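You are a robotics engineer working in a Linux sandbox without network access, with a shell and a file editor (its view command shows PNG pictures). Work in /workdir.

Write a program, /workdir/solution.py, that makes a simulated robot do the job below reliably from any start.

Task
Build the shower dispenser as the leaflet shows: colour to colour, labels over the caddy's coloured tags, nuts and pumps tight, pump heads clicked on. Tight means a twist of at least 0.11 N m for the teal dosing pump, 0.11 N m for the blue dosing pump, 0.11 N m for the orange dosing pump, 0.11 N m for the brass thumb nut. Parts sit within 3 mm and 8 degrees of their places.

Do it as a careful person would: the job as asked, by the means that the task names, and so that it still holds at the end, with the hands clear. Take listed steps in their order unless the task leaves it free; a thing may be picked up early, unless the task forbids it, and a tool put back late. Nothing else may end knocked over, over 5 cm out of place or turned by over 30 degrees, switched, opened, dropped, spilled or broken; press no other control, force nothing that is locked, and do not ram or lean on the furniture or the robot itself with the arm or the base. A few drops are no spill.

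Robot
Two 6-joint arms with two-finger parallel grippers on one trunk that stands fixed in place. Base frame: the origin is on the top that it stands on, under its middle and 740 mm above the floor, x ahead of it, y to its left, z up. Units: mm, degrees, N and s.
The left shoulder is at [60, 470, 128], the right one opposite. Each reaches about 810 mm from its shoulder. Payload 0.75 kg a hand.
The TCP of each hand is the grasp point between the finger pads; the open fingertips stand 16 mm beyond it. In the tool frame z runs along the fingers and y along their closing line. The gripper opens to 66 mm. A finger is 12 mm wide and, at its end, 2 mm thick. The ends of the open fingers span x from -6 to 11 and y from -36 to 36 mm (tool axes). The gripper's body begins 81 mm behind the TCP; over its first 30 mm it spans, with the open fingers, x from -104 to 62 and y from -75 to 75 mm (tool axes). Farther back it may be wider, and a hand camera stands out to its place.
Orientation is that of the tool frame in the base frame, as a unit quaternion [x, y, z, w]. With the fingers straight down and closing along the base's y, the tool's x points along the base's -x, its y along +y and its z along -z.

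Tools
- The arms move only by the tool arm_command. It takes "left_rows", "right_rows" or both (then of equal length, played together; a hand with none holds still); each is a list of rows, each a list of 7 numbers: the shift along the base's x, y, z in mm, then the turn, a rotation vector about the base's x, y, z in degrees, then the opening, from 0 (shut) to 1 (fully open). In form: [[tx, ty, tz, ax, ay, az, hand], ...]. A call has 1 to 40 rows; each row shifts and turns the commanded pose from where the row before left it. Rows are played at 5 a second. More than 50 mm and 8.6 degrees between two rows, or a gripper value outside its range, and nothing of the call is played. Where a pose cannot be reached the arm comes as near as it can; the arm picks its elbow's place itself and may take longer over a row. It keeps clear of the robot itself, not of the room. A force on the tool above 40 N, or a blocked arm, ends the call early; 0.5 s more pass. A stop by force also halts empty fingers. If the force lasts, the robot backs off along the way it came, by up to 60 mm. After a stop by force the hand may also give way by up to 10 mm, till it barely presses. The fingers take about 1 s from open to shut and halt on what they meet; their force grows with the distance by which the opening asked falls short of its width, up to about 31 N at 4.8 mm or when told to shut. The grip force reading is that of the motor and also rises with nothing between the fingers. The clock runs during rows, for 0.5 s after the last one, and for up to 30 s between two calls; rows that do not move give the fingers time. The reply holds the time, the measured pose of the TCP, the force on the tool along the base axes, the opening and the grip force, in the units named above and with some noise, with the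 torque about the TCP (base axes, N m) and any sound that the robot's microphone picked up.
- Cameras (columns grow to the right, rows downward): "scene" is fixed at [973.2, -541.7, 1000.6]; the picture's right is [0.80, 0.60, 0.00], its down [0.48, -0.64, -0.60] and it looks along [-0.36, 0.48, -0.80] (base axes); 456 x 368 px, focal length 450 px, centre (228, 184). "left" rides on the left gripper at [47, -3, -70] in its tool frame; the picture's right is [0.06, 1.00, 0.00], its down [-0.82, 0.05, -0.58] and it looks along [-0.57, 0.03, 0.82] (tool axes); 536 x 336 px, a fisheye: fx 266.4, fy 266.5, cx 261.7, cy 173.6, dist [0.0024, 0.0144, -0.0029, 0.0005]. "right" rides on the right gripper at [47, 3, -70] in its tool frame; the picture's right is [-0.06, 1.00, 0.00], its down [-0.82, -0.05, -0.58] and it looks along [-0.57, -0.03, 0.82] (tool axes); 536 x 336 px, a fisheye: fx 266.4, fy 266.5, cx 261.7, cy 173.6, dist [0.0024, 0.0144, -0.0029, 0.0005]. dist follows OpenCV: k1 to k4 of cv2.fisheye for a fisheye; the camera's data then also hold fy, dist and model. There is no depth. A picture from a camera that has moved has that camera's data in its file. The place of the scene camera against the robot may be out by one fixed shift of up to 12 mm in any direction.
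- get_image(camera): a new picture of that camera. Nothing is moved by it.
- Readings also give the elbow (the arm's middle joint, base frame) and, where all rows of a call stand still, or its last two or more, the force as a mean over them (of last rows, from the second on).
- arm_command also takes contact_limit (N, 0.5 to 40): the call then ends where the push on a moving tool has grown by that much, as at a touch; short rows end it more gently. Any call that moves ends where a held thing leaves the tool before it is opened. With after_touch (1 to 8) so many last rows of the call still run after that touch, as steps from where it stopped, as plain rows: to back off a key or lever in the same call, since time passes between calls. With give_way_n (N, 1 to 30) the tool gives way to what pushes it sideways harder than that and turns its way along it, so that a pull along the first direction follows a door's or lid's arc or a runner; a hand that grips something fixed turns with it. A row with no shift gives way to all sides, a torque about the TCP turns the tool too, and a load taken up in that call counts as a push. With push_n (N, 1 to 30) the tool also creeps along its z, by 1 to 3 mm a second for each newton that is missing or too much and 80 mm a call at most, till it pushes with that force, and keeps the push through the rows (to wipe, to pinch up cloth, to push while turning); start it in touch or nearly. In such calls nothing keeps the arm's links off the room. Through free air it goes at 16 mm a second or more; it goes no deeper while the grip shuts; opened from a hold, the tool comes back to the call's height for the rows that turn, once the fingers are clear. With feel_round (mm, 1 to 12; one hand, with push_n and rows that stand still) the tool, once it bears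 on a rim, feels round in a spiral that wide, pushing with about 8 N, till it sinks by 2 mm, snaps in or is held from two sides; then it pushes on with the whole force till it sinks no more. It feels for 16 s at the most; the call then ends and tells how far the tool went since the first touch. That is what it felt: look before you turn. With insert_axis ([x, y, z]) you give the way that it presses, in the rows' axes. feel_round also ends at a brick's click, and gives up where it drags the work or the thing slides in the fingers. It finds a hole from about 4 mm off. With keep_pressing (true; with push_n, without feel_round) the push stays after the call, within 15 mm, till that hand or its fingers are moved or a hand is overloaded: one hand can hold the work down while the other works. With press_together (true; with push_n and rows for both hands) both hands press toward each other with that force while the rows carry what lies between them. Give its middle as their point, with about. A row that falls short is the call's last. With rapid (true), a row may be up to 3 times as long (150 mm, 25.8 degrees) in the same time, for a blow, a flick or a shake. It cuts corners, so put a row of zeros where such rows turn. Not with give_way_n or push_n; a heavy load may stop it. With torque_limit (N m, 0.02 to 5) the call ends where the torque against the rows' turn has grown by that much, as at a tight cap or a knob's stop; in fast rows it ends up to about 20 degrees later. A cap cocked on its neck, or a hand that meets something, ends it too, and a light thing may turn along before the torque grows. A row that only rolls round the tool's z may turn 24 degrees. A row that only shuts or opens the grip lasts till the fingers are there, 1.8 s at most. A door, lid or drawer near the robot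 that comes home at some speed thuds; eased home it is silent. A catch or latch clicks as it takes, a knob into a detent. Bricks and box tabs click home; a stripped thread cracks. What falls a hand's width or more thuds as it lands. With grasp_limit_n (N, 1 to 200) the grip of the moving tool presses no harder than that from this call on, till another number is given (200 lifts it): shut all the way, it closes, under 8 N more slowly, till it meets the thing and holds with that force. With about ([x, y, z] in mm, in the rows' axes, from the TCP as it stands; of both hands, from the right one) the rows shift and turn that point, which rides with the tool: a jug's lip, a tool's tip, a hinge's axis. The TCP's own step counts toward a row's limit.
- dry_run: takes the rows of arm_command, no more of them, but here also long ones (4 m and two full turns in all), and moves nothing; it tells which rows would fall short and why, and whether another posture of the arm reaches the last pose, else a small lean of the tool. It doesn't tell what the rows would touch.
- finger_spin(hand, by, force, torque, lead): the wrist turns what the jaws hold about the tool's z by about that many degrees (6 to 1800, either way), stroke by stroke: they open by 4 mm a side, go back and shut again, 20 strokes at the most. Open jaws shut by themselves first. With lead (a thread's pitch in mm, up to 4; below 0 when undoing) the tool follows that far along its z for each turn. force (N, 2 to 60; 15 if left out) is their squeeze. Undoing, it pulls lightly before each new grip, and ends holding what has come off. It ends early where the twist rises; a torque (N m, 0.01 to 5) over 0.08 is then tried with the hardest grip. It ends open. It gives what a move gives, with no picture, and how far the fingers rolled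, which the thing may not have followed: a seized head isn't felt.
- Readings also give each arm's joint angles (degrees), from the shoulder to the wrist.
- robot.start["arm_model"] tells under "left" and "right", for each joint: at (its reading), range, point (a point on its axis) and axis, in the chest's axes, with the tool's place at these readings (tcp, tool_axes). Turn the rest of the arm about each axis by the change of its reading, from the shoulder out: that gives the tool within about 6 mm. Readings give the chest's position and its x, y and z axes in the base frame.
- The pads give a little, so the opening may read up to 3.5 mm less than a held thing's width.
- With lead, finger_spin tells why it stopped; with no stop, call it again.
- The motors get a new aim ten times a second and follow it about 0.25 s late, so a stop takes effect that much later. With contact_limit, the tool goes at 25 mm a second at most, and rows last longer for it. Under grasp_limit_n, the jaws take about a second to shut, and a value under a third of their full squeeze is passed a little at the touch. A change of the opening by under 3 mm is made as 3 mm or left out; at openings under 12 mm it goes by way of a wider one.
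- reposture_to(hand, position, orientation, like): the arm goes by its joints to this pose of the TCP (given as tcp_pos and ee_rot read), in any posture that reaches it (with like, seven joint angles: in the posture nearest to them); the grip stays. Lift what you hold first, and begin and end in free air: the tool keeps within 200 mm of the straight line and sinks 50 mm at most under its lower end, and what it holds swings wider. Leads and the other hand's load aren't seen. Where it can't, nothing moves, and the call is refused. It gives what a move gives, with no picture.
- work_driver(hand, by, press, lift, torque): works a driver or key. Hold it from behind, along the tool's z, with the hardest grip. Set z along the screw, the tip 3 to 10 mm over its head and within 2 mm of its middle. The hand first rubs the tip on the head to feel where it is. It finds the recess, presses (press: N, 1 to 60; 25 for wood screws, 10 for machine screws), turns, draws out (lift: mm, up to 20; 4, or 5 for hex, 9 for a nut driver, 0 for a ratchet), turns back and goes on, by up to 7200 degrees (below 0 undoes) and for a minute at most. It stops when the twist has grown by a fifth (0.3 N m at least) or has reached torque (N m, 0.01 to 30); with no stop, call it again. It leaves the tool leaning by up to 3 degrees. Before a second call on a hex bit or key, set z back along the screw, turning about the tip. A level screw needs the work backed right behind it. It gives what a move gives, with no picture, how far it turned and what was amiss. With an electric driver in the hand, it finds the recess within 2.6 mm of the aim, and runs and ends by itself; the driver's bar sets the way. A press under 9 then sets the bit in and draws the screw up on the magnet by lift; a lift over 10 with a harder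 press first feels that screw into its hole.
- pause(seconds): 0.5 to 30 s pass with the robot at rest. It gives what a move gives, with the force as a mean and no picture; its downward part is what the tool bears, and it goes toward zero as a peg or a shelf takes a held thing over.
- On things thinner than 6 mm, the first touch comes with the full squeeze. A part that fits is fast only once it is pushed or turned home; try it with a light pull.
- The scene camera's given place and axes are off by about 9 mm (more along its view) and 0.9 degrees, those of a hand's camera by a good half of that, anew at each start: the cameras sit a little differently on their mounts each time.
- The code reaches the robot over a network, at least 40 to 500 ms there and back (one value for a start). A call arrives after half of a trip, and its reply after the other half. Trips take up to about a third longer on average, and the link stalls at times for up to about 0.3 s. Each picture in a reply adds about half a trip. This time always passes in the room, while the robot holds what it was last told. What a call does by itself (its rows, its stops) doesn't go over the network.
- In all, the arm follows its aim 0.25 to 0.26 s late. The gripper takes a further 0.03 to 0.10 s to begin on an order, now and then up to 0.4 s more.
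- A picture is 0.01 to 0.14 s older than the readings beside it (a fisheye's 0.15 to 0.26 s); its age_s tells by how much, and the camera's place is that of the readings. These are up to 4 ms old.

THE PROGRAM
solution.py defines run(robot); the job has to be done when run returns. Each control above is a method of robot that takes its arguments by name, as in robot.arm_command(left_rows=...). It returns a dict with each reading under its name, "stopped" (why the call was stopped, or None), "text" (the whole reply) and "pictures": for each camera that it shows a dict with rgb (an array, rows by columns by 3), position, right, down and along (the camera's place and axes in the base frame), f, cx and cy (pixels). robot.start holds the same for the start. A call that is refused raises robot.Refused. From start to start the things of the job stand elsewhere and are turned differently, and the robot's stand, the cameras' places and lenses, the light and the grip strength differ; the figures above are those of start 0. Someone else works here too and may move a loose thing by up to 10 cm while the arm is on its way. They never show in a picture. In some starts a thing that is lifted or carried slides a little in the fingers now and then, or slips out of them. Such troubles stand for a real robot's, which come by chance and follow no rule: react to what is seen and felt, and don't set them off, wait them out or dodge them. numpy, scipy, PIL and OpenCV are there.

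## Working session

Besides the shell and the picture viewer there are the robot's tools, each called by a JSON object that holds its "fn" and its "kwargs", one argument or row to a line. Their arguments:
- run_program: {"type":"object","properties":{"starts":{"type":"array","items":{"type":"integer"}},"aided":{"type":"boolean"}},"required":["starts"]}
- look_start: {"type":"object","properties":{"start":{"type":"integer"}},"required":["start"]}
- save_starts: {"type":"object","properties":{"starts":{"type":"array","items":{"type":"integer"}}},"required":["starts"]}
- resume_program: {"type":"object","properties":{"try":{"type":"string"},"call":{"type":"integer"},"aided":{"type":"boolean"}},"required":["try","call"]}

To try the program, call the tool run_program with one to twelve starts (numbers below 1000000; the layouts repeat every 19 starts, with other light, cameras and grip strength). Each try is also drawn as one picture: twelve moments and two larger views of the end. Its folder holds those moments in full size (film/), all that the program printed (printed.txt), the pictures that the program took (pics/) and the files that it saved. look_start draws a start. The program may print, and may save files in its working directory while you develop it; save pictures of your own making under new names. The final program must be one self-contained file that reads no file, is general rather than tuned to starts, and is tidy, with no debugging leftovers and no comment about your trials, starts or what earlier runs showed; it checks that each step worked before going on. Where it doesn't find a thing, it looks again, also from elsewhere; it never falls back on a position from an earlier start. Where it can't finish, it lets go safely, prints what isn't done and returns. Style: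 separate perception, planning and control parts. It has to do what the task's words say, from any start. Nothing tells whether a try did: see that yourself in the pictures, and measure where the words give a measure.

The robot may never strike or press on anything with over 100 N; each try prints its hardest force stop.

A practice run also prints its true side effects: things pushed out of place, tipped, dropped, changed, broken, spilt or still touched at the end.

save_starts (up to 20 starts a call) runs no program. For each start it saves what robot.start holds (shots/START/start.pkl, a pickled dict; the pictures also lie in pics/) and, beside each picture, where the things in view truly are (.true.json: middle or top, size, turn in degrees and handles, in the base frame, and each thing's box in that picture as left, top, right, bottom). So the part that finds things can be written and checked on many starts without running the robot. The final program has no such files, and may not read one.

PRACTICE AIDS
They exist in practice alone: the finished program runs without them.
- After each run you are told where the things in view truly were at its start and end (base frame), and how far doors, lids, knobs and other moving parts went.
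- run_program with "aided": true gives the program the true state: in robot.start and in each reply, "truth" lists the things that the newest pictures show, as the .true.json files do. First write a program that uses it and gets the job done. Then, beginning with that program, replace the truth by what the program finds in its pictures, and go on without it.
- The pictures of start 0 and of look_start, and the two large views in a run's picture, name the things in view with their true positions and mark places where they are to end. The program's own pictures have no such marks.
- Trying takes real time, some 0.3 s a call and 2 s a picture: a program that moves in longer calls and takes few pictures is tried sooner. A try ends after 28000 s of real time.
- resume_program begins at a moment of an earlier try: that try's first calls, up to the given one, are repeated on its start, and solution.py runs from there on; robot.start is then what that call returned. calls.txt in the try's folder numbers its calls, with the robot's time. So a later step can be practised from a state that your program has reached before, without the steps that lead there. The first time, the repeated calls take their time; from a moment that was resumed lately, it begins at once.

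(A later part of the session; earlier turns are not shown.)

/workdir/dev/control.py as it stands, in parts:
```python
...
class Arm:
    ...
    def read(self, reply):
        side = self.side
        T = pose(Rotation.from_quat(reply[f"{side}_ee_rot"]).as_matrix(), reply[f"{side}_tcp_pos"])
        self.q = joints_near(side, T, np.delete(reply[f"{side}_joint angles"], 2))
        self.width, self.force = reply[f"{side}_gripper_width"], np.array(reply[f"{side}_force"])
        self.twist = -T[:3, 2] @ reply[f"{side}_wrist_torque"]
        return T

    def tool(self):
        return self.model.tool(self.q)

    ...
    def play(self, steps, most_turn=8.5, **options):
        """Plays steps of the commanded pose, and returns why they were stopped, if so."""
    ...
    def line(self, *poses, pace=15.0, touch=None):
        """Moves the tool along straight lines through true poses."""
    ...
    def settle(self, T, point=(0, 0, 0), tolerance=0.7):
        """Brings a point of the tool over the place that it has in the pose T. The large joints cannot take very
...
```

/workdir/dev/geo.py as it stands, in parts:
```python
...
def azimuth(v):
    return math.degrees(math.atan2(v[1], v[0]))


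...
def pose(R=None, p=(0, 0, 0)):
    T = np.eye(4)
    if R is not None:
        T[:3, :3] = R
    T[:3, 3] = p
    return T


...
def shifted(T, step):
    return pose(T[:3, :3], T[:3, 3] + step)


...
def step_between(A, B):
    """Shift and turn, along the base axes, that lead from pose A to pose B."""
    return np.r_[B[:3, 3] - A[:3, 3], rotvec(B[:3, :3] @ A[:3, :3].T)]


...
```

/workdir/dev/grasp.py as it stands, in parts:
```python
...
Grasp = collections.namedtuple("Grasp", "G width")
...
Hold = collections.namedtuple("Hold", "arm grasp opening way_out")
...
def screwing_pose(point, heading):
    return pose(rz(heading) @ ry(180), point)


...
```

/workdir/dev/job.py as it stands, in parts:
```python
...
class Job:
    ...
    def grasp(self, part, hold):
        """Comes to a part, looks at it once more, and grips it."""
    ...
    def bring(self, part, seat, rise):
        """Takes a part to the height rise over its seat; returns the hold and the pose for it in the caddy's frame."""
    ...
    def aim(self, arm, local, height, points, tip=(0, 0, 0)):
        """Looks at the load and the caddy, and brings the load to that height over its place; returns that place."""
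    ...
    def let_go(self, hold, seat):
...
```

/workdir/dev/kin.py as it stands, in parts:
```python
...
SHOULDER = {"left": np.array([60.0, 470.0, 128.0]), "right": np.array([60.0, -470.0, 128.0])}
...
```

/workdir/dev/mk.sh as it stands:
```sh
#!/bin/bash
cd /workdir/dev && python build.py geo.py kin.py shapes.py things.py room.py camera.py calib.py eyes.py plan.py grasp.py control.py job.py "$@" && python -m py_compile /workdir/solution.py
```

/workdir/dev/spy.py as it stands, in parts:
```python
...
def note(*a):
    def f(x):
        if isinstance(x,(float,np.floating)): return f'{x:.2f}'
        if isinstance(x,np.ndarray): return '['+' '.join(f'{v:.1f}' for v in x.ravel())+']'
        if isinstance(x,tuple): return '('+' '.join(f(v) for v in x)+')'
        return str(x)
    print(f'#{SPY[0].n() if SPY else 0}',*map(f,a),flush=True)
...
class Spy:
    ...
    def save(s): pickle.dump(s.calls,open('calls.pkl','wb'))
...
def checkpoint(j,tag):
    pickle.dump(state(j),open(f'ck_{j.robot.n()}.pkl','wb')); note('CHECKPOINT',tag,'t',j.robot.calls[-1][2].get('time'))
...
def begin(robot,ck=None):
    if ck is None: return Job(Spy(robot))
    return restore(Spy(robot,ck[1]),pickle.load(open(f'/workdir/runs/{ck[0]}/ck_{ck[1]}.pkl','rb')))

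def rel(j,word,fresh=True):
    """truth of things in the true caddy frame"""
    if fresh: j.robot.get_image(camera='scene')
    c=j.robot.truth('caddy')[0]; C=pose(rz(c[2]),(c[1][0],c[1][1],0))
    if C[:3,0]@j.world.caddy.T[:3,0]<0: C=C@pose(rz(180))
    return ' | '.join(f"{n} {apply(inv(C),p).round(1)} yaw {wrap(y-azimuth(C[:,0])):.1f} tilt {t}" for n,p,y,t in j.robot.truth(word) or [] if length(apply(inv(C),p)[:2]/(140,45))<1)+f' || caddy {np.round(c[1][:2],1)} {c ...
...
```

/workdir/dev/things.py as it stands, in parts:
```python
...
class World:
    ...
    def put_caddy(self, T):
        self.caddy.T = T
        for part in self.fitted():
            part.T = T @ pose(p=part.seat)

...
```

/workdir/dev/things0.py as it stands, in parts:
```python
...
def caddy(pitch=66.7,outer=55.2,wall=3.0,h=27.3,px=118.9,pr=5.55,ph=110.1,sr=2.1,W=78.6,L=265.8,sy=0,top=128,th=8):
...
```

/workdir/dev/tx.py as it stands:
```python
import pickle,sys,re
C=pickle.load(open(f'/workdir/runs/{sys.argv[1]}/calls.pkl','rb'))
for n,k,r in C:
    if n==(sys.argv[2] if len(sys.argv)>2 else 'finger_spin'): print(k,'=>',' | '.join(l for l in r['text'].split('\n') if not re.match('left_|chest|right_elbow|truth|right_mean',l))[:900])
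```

{"fn": "resume_program", "kwargs": {
  "try": "019_start15",
  "call": 466,
  "aided": true
}}

```text
start 15: the program ran to its end; ended at 1036 s after 63 calls; force stops 0; side effects: none; picture: runs/020_start15/film.png
truly, at the start (base frame, mm): dispenser caddy middle [462.0, 9.0, 64.0], turned 96.0 degrees; teal pump bottle middle [603.0, -302.0, 65.0], turned 92.0 degrees; blue pump bottle middle [521.0, -305.0, 65.0], turned 92.0 degrees; orange pump bottle middle [439.0, -307.0, 65.0], turned 92.0 degrees; locking bar middle [537.0, -424.0, 19.0], turned -178.0 degrees; teal dosing pump middle [458.0, 434.0, 15.0], turned -99.0 degrees; teal pump head middle [517.0, 251.0, 13.0], turned 92.0 degrees; blue dosing pump middle [373.0, 343.0, 15.0], turned 24.0 degrees; blue pump head middle [514.0, 317.0, 13.0], turned 92.0 degrees; orange dosing pump middle [677.0, 321.0, 15.0], turned 171.0 degrees; orange pump head middle [526.0, 398.0, 13.0], turned -67.0 degrees; brass thumb nut middle [585.0, 280.0, 12.0], turned 92.0 degrees; brass thumb nut middle [583.0, 360.0, 12.0], turned 92.0 degrees; dispenser leaflet middle [189.0, 14.0, 133.0], turned 95.0 degrees; pump parts tray middle [509.0, 317.0, 49.0], turned 92.0 degrees; pump bottle tray middle [534.0, -354.0, 8.0], turned 92.0 degrees
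truly, at the end (base frame, mm): dispenser caddy middle [366.0, 40.0, 64.0], turned 98.0 degrees; teal pump bottle middle [375.0, -25.0, 70.0], turned 98.0 degrees; blue pump bottle middle [366.0, 41.0, 70.0], turned 98.0 degrees; orange pump bottle middle [356.0, 105.0, 70.0], turned 98.0 degrees; locking bar middle [366.0, 40.0, 113.0], turned 98.0 degrees; teal dosing pump middle [458.0, 434.0, 15.0], turned -99.0 degrees; teal pump head middle [517.0, 251.0, 13.0], turned 92.0 degrees; blue dosing pump middle [373.0, 343.0, 15.0], turned 24.0 degrees; blue pump head middle [514.0, 317.0, 13.0], turned 92.0 degrees; orange dosing pump middle [356.0, 105.0, 93.0], turned 63.0 degrees; orange pump head middle [526.0, 398.0, 13.0], turned -67.0 degrees; brass thumb nut middle [349.0, 157.0, 124.0], turned 155.0 degrees; brass thumb nut middle [383.0, -76.0, 124.0], turned 47.0 degrees; dispenser leaflet middle [189.0, 14.0, 133.0], turned 95.0 degrees; pump parts tray middle [509.0, 317.0, 49.0], turned 92.0 degrees; pump bottle tray middle [534.0, -354.0, 8.0], turned 92.0 degrees
#467 load True [0.5 0.7 -1.3] [0.3 0.3 0.9] (0.57 0.56) 30.00
#467 lookout [0.0 -20.0 110.0]
#469 load True [-0.0 -0.3 1.0] [0.8 -0.4 -1.7] (0.60 0.68) 30.00
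#469 caddy seen [-0.2 2.6 -0.7 -0.0 0.0 -0.1] 0.55
#471 settled 0 [-0.1 0.3 -1.5 -0.2 0.2 -0.0]
#472 lowered to 60 [-0.1 0.3 58.2 0.0 0.7 0.3] [1.1 -1.2 2.2]
#474 settled 1 [0.5 0.1 -1.6 0.1 0.3 0.1]
#475 load True [-0.1 -0.0 -0.7] [0.6 0.1 -1.2] (0.64 0.70) 30.00
#475 caddy [0.2 1.1 0.6 0.0 0.0 0.1] 0.43
#478 settled 2 [-0.7 -0.1 0.2 -0.3 0.1 -0.2]
#479 orange [ 66.6  -1.4 111. ] yaw -36.0 tilt 0 || caddy [365.  40.] 99.0
#480 lowered to 4 [-0.8 -0.0 3.3 -0.4 -0.0 0.1] [1.2 -0.5 3.1]
#481 orange [66.6 -1.4 99. ] yaw -35.0 tilt 0 || caddy [365.  40.] 99.0
#482 lowered to -3 [-0.3 -1.9 3.1 -1.3 0.2 0.4] [0.2 0.7 7.4]
#483 orange [65.6 -1.3 99. ] yaw -35.0 tilt 0 || caddy [365.  40.] 99.0
#486 sits [-0.1 0.2 0.2 -0.2 -0.0 -0.0] 0.57
#487 orange [65.6 -1.3 99. ] yaw -35.0 tilt 0 || caddy [365.  40.] 99.0
#487 CHECKPOINT pump on t None
#491 round 124.76 [-0.1 -0.4 0.5] 0.62 [0.5 -1.3 53.1 -0.9 -0.8 0.0]
#501 stroke 299.46 None 0.10 30.40 [1.0 -0.9 -2.0] orange [65.6 -0.1 97. ] yaw 27.0 tilt 0 || caddy [366.  40.] 98.0
#504 round 121.24 [0.6 1.0 -1.0] 0.63 [0.8 -2.2 4.3 0.4 -0.2 -0.0]
#509 stroke 299.85 None 0.07 30.40 [-1.1 0.3 -2.0] orange [66.7  0.7 95. ] yaw 88.0 tilt 1 || caddy [366.  40.] 98.0
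#512 round 118.37 [-0.0 -0.1 -0.4] 0.64 [-0.6 1.0 -0.1 -0.6 0.6 -0.0]
#517 stroke 123.16 stopped in row 12 (left hand): the torque grew by the amount asked; the commanded pose is now the measured one -0.25 30.00 [0.4 0.7 -1.0] orange [67.7  0.6 94. ] yaw -31.0 tilt 1 || caddy [366.  40.] 98.0
#520 round 117.83 [-0.0 -0.3 -0.2] 0.63 [0.7 1.3 -1.1 -0.8 0.5 0.0]
#525 stroke 6.45 stopped in row 4 (left hand): the torque grew by the amount asked; the commanded pose is now the measured one -0.12 30.00 [-0.3 1.2 -0.2] orange [66.7  0.7 93. ] yaw -33.0 tilt 1 || caddy [366.  40.] 98.0
#529 orange [65.8  0.9 93. ] yaw -35.0 tilt 0 || caddy [366.  40.] 98.0
#529 CHECKPOINT pump tight t None
```

```bash
cd /workdir/dev; cat > m_b.py <<'E'
from spy import *
def run(robot):
    j=begin(robot,('020_start15',529)); w=j.world
    R=lambda:j.robot.calls[-1][2]
    try:
        p=w.heads[2]; x=w.socket[p.paint]; w.pumps[2].seat[2]=117; w.put_caddy(w.caddy.T)
        hold,local=j.bring(p,(x,0,146),30); arm=hold.arm
        note(arm.side,hold.grasp.G[:3,2],hold.grasp.width,arm.q); checkpoint(j,'head over')
        target=j.aim(arm,local,14,[(x,0,150)]); note(rel(j,'head'),rel(j,'dosing',False)); checkpoint(j,'hover')
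        for k in range(12):
            arm.play([np.r_[0,0,-3,0,0,0],np.zeros(6),np.zeros(6)]); note(step_between(target,arm.tool()@arm.grip),R().get('left_mean force'),[(k,v) for k,v in R().items() if k in('sound','sounds','heard')],[k for k in R() if k[:4] not in('left','righ','ches')][3:],rel(j,'head'),rel(j,'dosing',False)[:28])
            if arm.force[2]>28: break
    except Exception: traceback.print_exc(file=__import__('sys').stdout)
    finally: j.robot.save()
E
./mk.sh spy.py m_b.py
```

```text
(no output)
```

{"fn": "resume_program", "kwargs": {
  "try": "020_start15",
  "call": 529,
  "aided": true
}}

```text
start 15: the program ran to its end; ended at 1084 s after 41 calls; force stops 0; side effects: caddy head2 is still touched; picture: runs/021_start15/film.png
truly, at the start (base frame, mm): dispenser caddy middle [462.0, 9.0, 64.0], turned 96.0 degrees; teal pump bottle middle [603.0, -302.0, 65.0], turned 92.0 degrees; blue pump bottle middle [521.0, -305.0, 65.0], turned 92.0 degrees; orange pump bottle middle [439.0, -307.0, 65.0], turned 92.0 degrees; locking bar middle [537.0, -424.0, 19.0], turned -178.0 degrees; teal dosing pump middle [458.0, 434.0, 15.0], turned -99.0 degrees; teal pump head middle [517.0, 251.0, 13.0], turned 92.0 degrees; blue dosing pump middle [373.0, 343.0, 15.0], turned 24.0 degrees; blue pump head middle [514.0, 317.0, 13.0], turned 92.0 degrees; orange dosing pump middle [677.0, 321.0, 15.0], turned 171.0 degrees; orange pump head middle [526.0, 398.0, 13.0], turned -67.0 degrees; brass thumb nut middle [585.0, 280.0, 12.0], turned 92.0 degrees; brass thumb nut middle [583.0, 360.0, 12.0], turned 92.0 degrees; dispenser leaflet middle [189.0, 14.0, 133.0], turned 95.0 degrees; pump parts tray middle [509.0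, 317.0, 49.0], turned 92.0 degrees; pump bottle tray middle [534.0, -354.0, 8.0], turned 92.0 degrees
truly, at the end (base frame, mm): dispenser caddy middle [366.0, 40.0, 64.0], turned 98.0 degrees; teal pump bottle middle [375.0, -25.0, 70.0], turned 98.0 degrees; blue pump bottle middle [366.0, 41.0, 70.0], turned 98.0 degrees; orange pump bottle middle [357.0, 105.0, 70.0], turned 98.0 degrees; locking bar middle [366.0, 40.0, 113.0], turned 98.0 degrees; teal dosing pump middle [458.0, 434.0, 15.0], turned -99.0 degrees; teal pump head middle [517.0, 251.0, 13.0], turned 92.0 degrees; blue dosing pump middle [373.0, 343.0, 15.0], turned 24.0 degrees; blue pump head middle [514.0, 317.0, 13.0], turned 92.0 degrees; orange dosing pump middle [357.0, 105.0, 93.0], turned 63.0 degrees; orange pump head middle [367.0, 106.0, 161.0], turned 97.0 degrees; brass thumb nut middle [349.0, 157.0, 124.0], turned 155.0 degrees; brass thumb nut middle [383.0, -77.0, 124.0], turned 47.0 degrees; dispenser leaflet middle [189.0, 14.0, 133.0], turned 95.0 degrees; pump parts tray middle [509.0, 317.0, 49.0], turned 92.0 degrees; pump bottle tray middle [534.0, -354.0, 8.0], turned 92.0 degrees
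80) 21.60
#540 lookout [20.0 0.0 22.0]
#542 load True [-0.3 0.3 -0.4] [0.0 -0.1 -0.1] (0.68 0.79) 21.60
#542 caddy seen [0.6 0.8 -0.1 0.1 0.1 -0.4] 0.47
#545 settled 1 [-0.4 0.6 0.3 0.1 0.1 0.1]
#546 orange [ 67.2 -10.5 167. ] yaw -1.0 tilt 2 || caddy [366.  40.] 98.0 orange [65.8  0.9 93. ] yaw -35.0 tilt 0 || caddy [366.  40.] 98.0
#546 CHECKPOINT hover t None
#548 [-0.2 0.1 11.6 -0.0 -0.2 0.1] [5.12, -6.31, 1.81] [] ['truth', 'pictures'] orange [ 67.1 -11.4 165. ] yaw -1.0 tilt 2 || caddy [366.  40.] 98.0 orange [65.8  0.9 93. ] yaw 
#550 [-0.5 -0.3 11.0 -0.3 -0.4 0.2] [5.0, -6.4, 2.84] [] ['truth', 'pictures'] orange [ 66.2 -10.3 164. ] yaw -1.0 tilt 2 || caddy [366.  40.] 98.0 orange [65.8  0.9 93. ] yaw 
#552 [-0.7 -0.6 10.8 -0.5 -0.5 0.2] [4.61, -5.89, 4.38] [] ['truth', 'pictures'] orange [ 66.2 -10.3 164. ] yaw -1.0 tilt 2 || caddy [366.  40.] 98.0 orange [65.8  0.9 93. ] yaw 
#554 [-0.7 -1.0 10.2 -0.8 -0.7 0.2] [4.1, -5.34, 6.32] [] ['truth', 'pictures'] orange [ 66.2 -10.3 164. ] yaw -1.0 tilt 2 || caddy [366.  40.] 98.0 orange [65.8  0.9 93. ] yaw 
#556 [-0.6 -1.1 9.1 -1.0 -0.9 0.2] [3.4, -4.44, 7.47] [] ['truth', 'pictures'] orange [ 66.2 -10.3 162. ] yaw -1.0 tilt 2 || caddy [366.  40.] 98.0 orange [65.6 -0.1 93. ] yaw 
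#558 [-0.7 -1.0 8.8 -1.4 -1.2 0.4] [3.84, -4.34, 9.25] [] ['truth', 'pictures'] orange [ 66.2 -10.3 162. ] yaw -1.0 tilt 2 || caddy [366.  40.] 98.0 orange [65.6 -0.1 93. ] yaw 
#560 [-0.8 -1.0 8.6 -1.6 -1.3 0.4] [3.06, -3.91, 10.85] [] ['truth', 'pictures'] orange [ 66.2 -10.3 162. ] yaw -1.0 tilt 3 || caddy [366.  40.] 98.0 orange [65.6 -0.1 93. ] yaw 
#562 [-0.8 -1.7 8.1 -1.8 -1.4 0.4] [1.97, -2.73, 12.55] [] ['truth', 'pictures'] orange [ 65.2 -10.2 161. ] yaw -1.0 tilt 3 || caddy [366.  40.] 98.0 orange [65.6 -0.1 93. ] yaw 
#564 [-0.8 -1.7 7.8 -2.1 -1.6 0.5] [1.73, -1.96, 13.98] [] ['truth', 'pictures'] orange [ 65.2 -10.2 161. ] yaw 0.0 tilt 3 || caddy [366.  40.] 98.0 orange [65.6 -0.1 93. ] yaw 
#566 [-0.7 -1.7 7.6 -2.3 -1.8 0.5] [1.52, -1.69, 15.4] [] ['truth', 'pictures'] orange [ 65.2 -10.2 161. ] yaw 0.0 tilt 3 || caddy [366.  40.] 98.0 orange [65.6 -0.1 93. ] yaw 
#568 [-0.4 -1.9 7.4 -2.6 -2.0 0.6] [1.4, -0.63, 17.37] [] ['truth', 'pictures'] orange [ 65.2 -10.2 161. ] yaw 0.0 tilt 3 || caddy [366.  40.] 98.0 orange [65.6 -0.1 93. ] yaw 
#570 [0.0 -2.6 7.3 -2.7 -2.2 0.6] [0.31, -0.82, 18.24] [] ['truth', 'pictures'] orange [ 65.2 -10.2 161. ] yaw -1.0 tilt 4 || caddy [366.  40.] 98.0 orange [65.6 -0.1 93. ] yaw
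```

```bash
cd /workdir/dev; python tx.py 021_start15 arm_command | tail -9 | grep -i -c "sound\|click"; cat > m_b.py <<'E'
from spy import *
def run(robot):
    j=begin(robot,('021_start15',546)); w=j.world; j.robot.base=555; arm=j.arms[0]; arm.read(robot.start)
    R=lambda:j.robot.calls[-1][2]
    try:
        p=w.heads[2]; x=w.socket[p.paint]
        arm.play([np.r_[0,0,6,0,0,0],np.zeros(6)])
        j.let_go(Hold(arm,Grasp(None,23),0,0),(x,0,153)); note(rel(j,'head')); checkpoint(j,'head on')
        top=p.T[:3,3]+18*Z; arm.opening=6
        T=screwing_pose(top+16*Z,azimuth(top-SHOULDER[arm.side]))@pose(p=-3.5*X)
        arm.line(shifted(T,14*Z)); arm.line(shifted(T,5*Z)); arm.settle(shifted(T,5*Z)); note(arm.q)
        for k in range(16):
            s=arm.play([np.r_[0,0,-4,0,0,0],np.zeros(6),np.zeros(6)]); note(s,step_between(T,arm.tool()),R().get('left_mean force'),[l for l in R()['text'].split('\n') if l[:4] not in('left','righ','ches','time','trut')],rel(j,'head')[7:45],rel(j,'dosing',False)[7:26])
            if arm.force[2]>33 or s: break
        arm.play([np.r_[0,0,4*k+10,0,0,0],np.zeros(6)]); note(rel(j,'head'))
    except Exception: traceback.print_exc(file=__import__('sys').stdout)
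    finally: j.robot.save()
E
./mk.sh spy.py m_b.py
```

```text
0
```

{"fn": "resume_program", "kwargs": {
  "try": "021_start15",
  "call": 555,
  "aided": true
}}

```text
start 15: the program ran to its end; ended at 1104 s after 33 calls; force stops 0; side effects: none; picture: runs/022_start15/film.png
truly, at the start (base frame, mm): dispenser caddy middle [462.0, 9.0, 64.0], turned 96.0 degrees; teal pump bottle middle [603.0, -302.0, 65.0], turned 92.0 degrees; blue pump bottle middle [521.0, -305.0, 65.0], turned 92.0 degrees; orange pump bottle middle [439.0, -307.0, 65.0], turned 92.0 degrees; locking bar middle [537.0, -424.0, 19.0], turned -178.0 degrees; teal dosing pump middle [458.0, 434.0, 15.0], turned -99.0 degrees; teal pump head middle [517.0, 251.0, 13.0], turned 92.0 degrees; blue dosing pump middle [373.0, 343.0, 15.0], turned 24.0 degrees; blue pump head middle [514.0, 317.0, 13.0], turned 92.0 degrees; orange dosing pump middle [677.0, 321.0, 15.0], turned 171.0 degrees; orange pump head middle [526.0, 398.0, 13.0], turned -67.0 degrees; brass thumb nut middle [585.0, 280.0, 12.0], turned 92.0 degrees; brass thumb nut middle [583.0, 360.0, 12.0], turned 92.0 degrees; dispenser leaflet middle [189.0, 14.0, 133.0], turned 95.0 degrees; pump parts tray middle [509.0, 317.0, 49.0], turned 92.0 degrees; pump bottle tray middle [534.0, -354.0, 8.0], turned 92.0 degrees
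truly, at the end (base frame, mm): dispenser caddy middle [366.0, 40.0, 64.0], turned 98.0 degrees; teal pump bottle middle [375.0, -25.0, 70.0], turned 98.0 degrees; blue pump bottle middle [366.0, 41.0, 70.0], turned 98.0 degrees; orange pump bottle middle [357.0, 105.0, 70.0], turned 98.0 degrees; locking bar middle [366.0, 40.0, 113.0], turned 98.0 degrees; teal dosing pump middle [458.0, 434.0, 15.0], turned -99.0 degrees; teal pump head middle [517.0, 251.0, 13.0], turned 92.0 degrees; blue dosing pump middle [373.0, 343.0, 15.0], turned 24.0 degrees; blue pump head middle [514.0, 317.0, 13.0], turned 92.0 degrees; orange dosing pump middle [357.0, 105.0, 93.0], turned 63.0 degrees; orange pump head middle [367.0, 107.0, 156.0], turned 98.0 degrees; brass thumb nut middle [349.0, 157.0, 124.0], turned 155.0 degrees; brass thumb nut middle [383.0, -77.0, 124.0], turned 47.0 degrees; dispenser leaflet middle [189.0, 14.0, 133.0], turned 95.0 degrees; pump parts tray middle [509.0, 317.0, 49.0], turned 92.0 degrees; pump bottle tray middle [534.0, -354.0, 8.0], turned 92.0 degrees
#559 sits [-0.4 -0.2 0.0 0.1 -0.2 -0.5] 0.50
#560 orange [ 66.2 -10.3 162. ] yaw -1.0 tilt 2 || caddy [366.  40.] 98.0
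#560 CHECKPOINT head on t None
#562 [52.3 24.8 62.5 -4.2 93.3 -2.5]
#564 None [0.9 -0.5 3.4 -0.3 0.0 -0.3] [0.58, -1.53, 2.58] [] [ 66.2 -10.3 162. ] yaw -1.0 tilt 2 || [65.8  0.9 93. ] ya
#566 None [1.3 -0.7 1.0 -0.4 -0.1 -0.2] [1.6, -2.53, 6.59] [] [ 65.2 -10.2 162. ] yaw -1.0 tilt 1 || [65.6 -0.1 93. ] ya
#568 None [1.5 -0.9 0.8 -0.8 -0.4 -0.3] [2.17, -3.38, 11.81] [] [ 65.1 -11.2 162. ] yaw -1.0 tilt 1 || [65.6 -0.1 93. ] ya
#570 None [1.1 -0.7 0.2 -1.1 -0.5 -0.1] [1.36, -2.5, 13.5] [] [ 65.2 -10.2 161. ] yaw -1.0 tilt 1 || [65.6 -0.1 93. ] ya
#572 None [1.2 -0.7 -0.0 -1.4 -0.6 -0.1] [1.22, -2.28, 15.63] [] [ 65.2 -10.2 161. ] yaw -1.0 tilt 1 || [65.6 -0.1 93. ] ya
#574 None [1.4 -0.4 -0.4 -1.9 -1.0 -0.2] [-0.07, -0.98, 18.33] [] [ 65.1 -11.2 160. ] yaw -1.0 tilt 2 || [65.6 -0.1 93. ] ya
#576 None [1.2 -0.6 -1.2 -2.0 -1.0 -0.1] [-0.43, -0.19, 21.24] [] [ 65.1 -11.2 160. ] yaw -1.0 tilt 2 || [65.6 -0.1 93. ] ya
#578 None [1.4 -0.8 -4.6 -2.0 -1.2 -0.2] [-0.51, -0.09, 21.49] ['heard: snap'] [ 64.1 -11.  156. ] yaw -1.0 tilt 1 || [65.6 -0.1 93. ] ya
#580 None [1.5 -0.7 -4.6 -2.4 -1.5 -0.1] [-0.58, -0.11, 25.42] [] [ 64.1 -11.  156. ] yaw 0.0 tilt 1 ||  [65.6 -0.1 93. ] ya
#582 None [1.6 -0.6 -4.5 -2.8 -1.8 -0.1] [-0.79, 0.39, 29.59] [] [ 64.1 -11.  156. ] yaw 0.0 tilt 1 ||  [65.5 -1.1 93. ] ya
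#584 None [1.9 -0.6 -4.5 -2.8 -1.9 0.1] [-1.23, 0.72, 32.96] [] [ 63.9 -12.  156. ] yaw 0.0 tilt 1 ||  [65.5 -1.1 93. ] ya
#586 None [2.3 -0.6 -4.4 -3.3 -2.3 0.2] [-1.31, 0.83, 37.2] [] [ 63.9 -12.  156. ] yaw 0.0 tilt 1 ||  [65.5 -1.1 93. ] ya
#588 orange [ 66.2 -10.3 156. ] yaw 0.0 tilt 0 || caddy [366.  40.] 98.0
```

```bash
cd /workdir/dev; ls -la; wc -l *.py; cat mk.sh; cat build.py
```

```text
total 408
drwxr-xr-x 3 agent agent  4096 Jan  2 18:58 .
drwxr-xr-x 8 agent agent  4096 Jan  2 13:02 ..
-rw-r--r-- 1 agent agent   341 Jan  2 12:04 build.py
-rw-r--r-- 1 agent agent   878 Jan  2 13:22 cache1.py
-rw-r--r-- 1 agent agent  5118 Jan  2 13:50 calib.py
-rw-r--r-- 1 agent agent  3647 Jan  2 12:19 cam0.py
-rw-r--r-- 1 agent agent 11456 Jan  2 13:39 camera.py
-rw-r--r-- 1 agent agent  7524 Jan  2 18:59 control.py
-rw-r--r-- 1 agent agent   967 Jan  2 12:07 crop.py
-rw-r--r-- 1 agent agent  3471 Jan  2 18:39 devlib.py
-rw-r--r-- 1 agent agent  1748 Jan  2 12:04 e1.py
-rw-r--r-- 1 agent agent  3245 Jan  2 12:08 e2.py
-rw-r--r-- 1 agent agent  4116 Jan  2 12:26 e3.py
-rw-r--r-- 1 agent agent  3472 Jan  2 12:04 explore_lib.py
-rw-r--r-- 1 agent agent 18976 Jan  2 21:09 eyes.py
-rw-r--r-- 1 agent agent   841 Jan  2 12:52 f1.py
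-rw-r--r-- 1 agent agent   592 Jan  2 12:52 f2.py
-rw-r--r-- 1 agent agent  1436 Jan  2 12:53 f3.py
-rw-r--r-- 1 agent agent   810 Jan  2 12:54 f4.py
-rw-r--r-- 1 agent agent  1022 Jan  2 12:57 f5.py
-rw-r--r-- 1 agent agent  1143 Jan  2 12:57 f6.py
-rw-r--r-- 1 agent agent   512 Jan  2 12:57 f7.py
-rw-r--r-- 1 agent agent  1183 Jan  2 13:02 fake.py
-rw-r--r-- 1 agent agent  3071 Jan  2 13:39 geo.py
-rw-r--r-- 1 agent agent 10414 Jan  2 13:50 grasp.py
-rw-r--r-- 1 agent agent 13675 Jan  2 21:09 job.py
-rw-r--r-- 1 agent agent  3688 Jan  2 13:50 kin.py
-rw-r--r-- 1 agent agent  2085 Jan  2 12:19 m1.py
-rw-r--r-- 1 agent agent  4098 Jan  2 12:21 m2.py
-rw-r--r-- 1 agent agent  2010 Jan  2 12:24 m3.py
-rw-r--r-- 1 agent agent  1134 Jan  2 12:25 m4.py
-rw-r--r-- 1 agent agent   570 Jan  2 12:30 m5.py
-rw-r--r-- 1 agent agent   624 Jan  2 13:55 m_a.py
-rw-r--r-- 1 agent agent  1122 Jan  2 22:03 m_b.py
-rw-r--r-- 1 agent agent   737 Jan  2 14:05 m_id.py
-rw-r--r-- 1 agent agent   280 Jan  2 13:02 m_survey.py
-rw-r--r-- 1 agent agent  4501 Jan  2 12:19 meas.py
-rwxr-xr-x 1 agent agent   201 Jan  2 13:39 mk.sh
drwxr-xr-x 2 agent agent  4096 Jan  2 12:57 old
-rw-r--r-- 1 agent agent  7270 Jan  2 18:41 plan.py
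-rw-r--r-- 1 agent agent  3397 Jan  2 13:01 room.py
-rw-r--r-- 1 agent agent  5336 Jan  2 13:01 shapes.py
-rw-r--r-- 1 agent agent  4458 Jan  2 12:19 shapes0.py
-rw-r--r-- 1 agent agent   701 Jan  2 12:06 sheet.py
-rw-r--r-- 1 agent agent  3117 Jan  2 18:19 spy.py
-rw-r--r-- 1 agent agent   958 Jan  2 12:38 t1.py
-rw-r--r-- 1 agent agent  1201 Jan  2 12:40 t2.py
-rw-r--r-- 1 agent agent  2035 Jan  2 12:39 t3.py
-rw-r--r-- 1 agent agent  3318 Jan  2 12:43 t4.py
-rw-r--r-- 1 agent agent  2351 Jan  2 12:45 t5.py
-rw-r--r-- 1 agent agent  2482 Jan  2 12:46 t6.py
-rw-r--r-- 1 agent agent  1384 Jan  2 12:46 t7.py
-rw-r--r-- 1 agent agent   882 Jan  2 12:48 t8.py
-rw-r--r-- 1 agent agent   586 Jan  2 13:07 ta1.py
-rw-r--r-- 1 agent agent  1340 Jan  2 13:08 ta2.py
-rw-r--r-- 1 agent agent   696 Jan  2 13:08 ta3.py
-rw-r--r-- 1 agent agent   326 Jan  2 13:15 tb1.py
-rw-r--r-- 1 agent agent   530 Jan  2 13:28 tb2.py
-rw-r--r-- 1 agent agent   606 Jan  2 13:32 tb3.py
-rw-r--r-- 1 agent agent   549 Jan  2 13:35 tb4.py
-rw-r--r-- 1 agent agent   401 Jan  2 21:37 tb5.py
-rw-r--r-- 1 agent agent  1539 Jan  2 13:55 tg1.py
-rw-r--r-- 1 agent agent  1103 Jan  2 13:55 tg2.py
-rw-r--r-- 1 agent agent  1197 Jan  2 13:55 tg3.py
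-rw-r--r-- 1 agent agent 10459 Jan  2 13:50 things.py
-rw-r--r-- 1 agent agent  3637 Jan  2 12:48 things0.py
-rw-r--r-- 1 agent agent   882 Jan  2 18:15 ti1.py
-rw-r--r-- 1 agent agent   317 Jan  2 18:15 ti2.py
-rw-r--r-- 1 agent agent  1375 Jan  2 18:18 ti3.py
-rw-r--r-- 1 agent agent   886 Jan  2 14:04 tj1.py
-rw-r--r-- 1 agent agent  1087 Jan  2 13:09 tp1.py
-rw-r--r-- 1 agent agent   787 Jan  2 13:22 tp2.py
-rw-r--r-- 1 agent agent   630 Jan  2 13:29 tp3.py
-rw-r--r-- 1 agent agent   522 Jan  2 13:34 tp4.py
-rw-r--r-- 1 agent agent   957 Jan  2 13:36 tp5.py
-rw-r--r-- 1 agent agent   914 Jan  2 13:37 tp6.py
-rw-r--r-- 1 agent agent   859 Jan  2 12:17 truthlib.py
-rw-r--r-- 1 agent agent   793 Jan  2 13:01 ts1.py
-rw-r--r-- 1 agent agent   436 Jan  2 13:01 ts2.py
-rw-r--r-- 1 agent agent   809 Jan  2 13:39 tw1.py
-rw-r--r-- 1 agent agent   294 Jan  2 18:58 tx.py
     8 build.py
    20 cache1.py
   103 calib.py
    72 cam0.py
   203 camera.py
   137 control.py
    20 crop.py
    53 devlib.py
    43 e1.py
    72 e2.py
    91 e3.py
    61 explore_lib.py
   351 eyes.py
    12 f1.py
    11 f2.py
    17 f3.py
    13 f4.py
    17 f5.py
    24 f6.py
     7 f7.py
    20 fake.py
   129 geo.py
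   203 grasp.py
   271 job.py
    79 kin.py
    31 m1.py
    68 m2.py
    33 m3.py
    25 m4.py
    10 m5.py
    11 m_a.py
    17 m_b.py
    14 m_id.py
     7 m_survey.py
    76 meas.py
   145 plan.py
    69 room.py
    99 shapes.py
    88 shapes0.py
    11 sheet.py
    54 spy.py
    16 t1.py
    15 t2.py
    27 t3.py
    46 t4.py
    29 t5.py
    35 t6.py
    23 t7.py
    12 t8.py
    12 ta1.py
    26 ta2.py
    11 ta3.py
     8 tb1.py
     9 tb2.py
    11 tb3.py
     8 tb4.py
    10 tb5.py
    19 tg1.py
    12 tg2.py
    21 tg3.py
   222 things.py
    57 things0.py
    16 ti1.py
     8 ti2.py
    23 ti3.py
    17 tj1.py
    12 tp1.py
    11 tp2.py
    10 tp3.py
     8 tp4.py
    16 tp5.py
    14 tp6.py
    15 truthlib.py
    12 ts1.py
    10 ts2.py
    13 tw1.py
     4 tx.py
  3613 total
#!/bin/bash
cd /workdir/dev && python build.py geo.py kin.py shapes.py things.py room.py camera.py calib.py eyes.py plan.py grasp.py control.py job.py "$@" && python -m py_compile /workdir/solution.py
import re, sys
out = []
for f in sys.argv[1:]:
    src = open('/workdir/dev/' + f).read()
    names = [g[:-3] for g in sys.argv[1:]]
    src = '\n'.join(l for l in src.split('\n') if not re.match(r'from (%s) import \*' % '|'.join(names), l))
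    out.append(src.strip('\n'))
open('/workdir/solution.py', 'w').write('\n\n\n'.join(out) + '\n')
```

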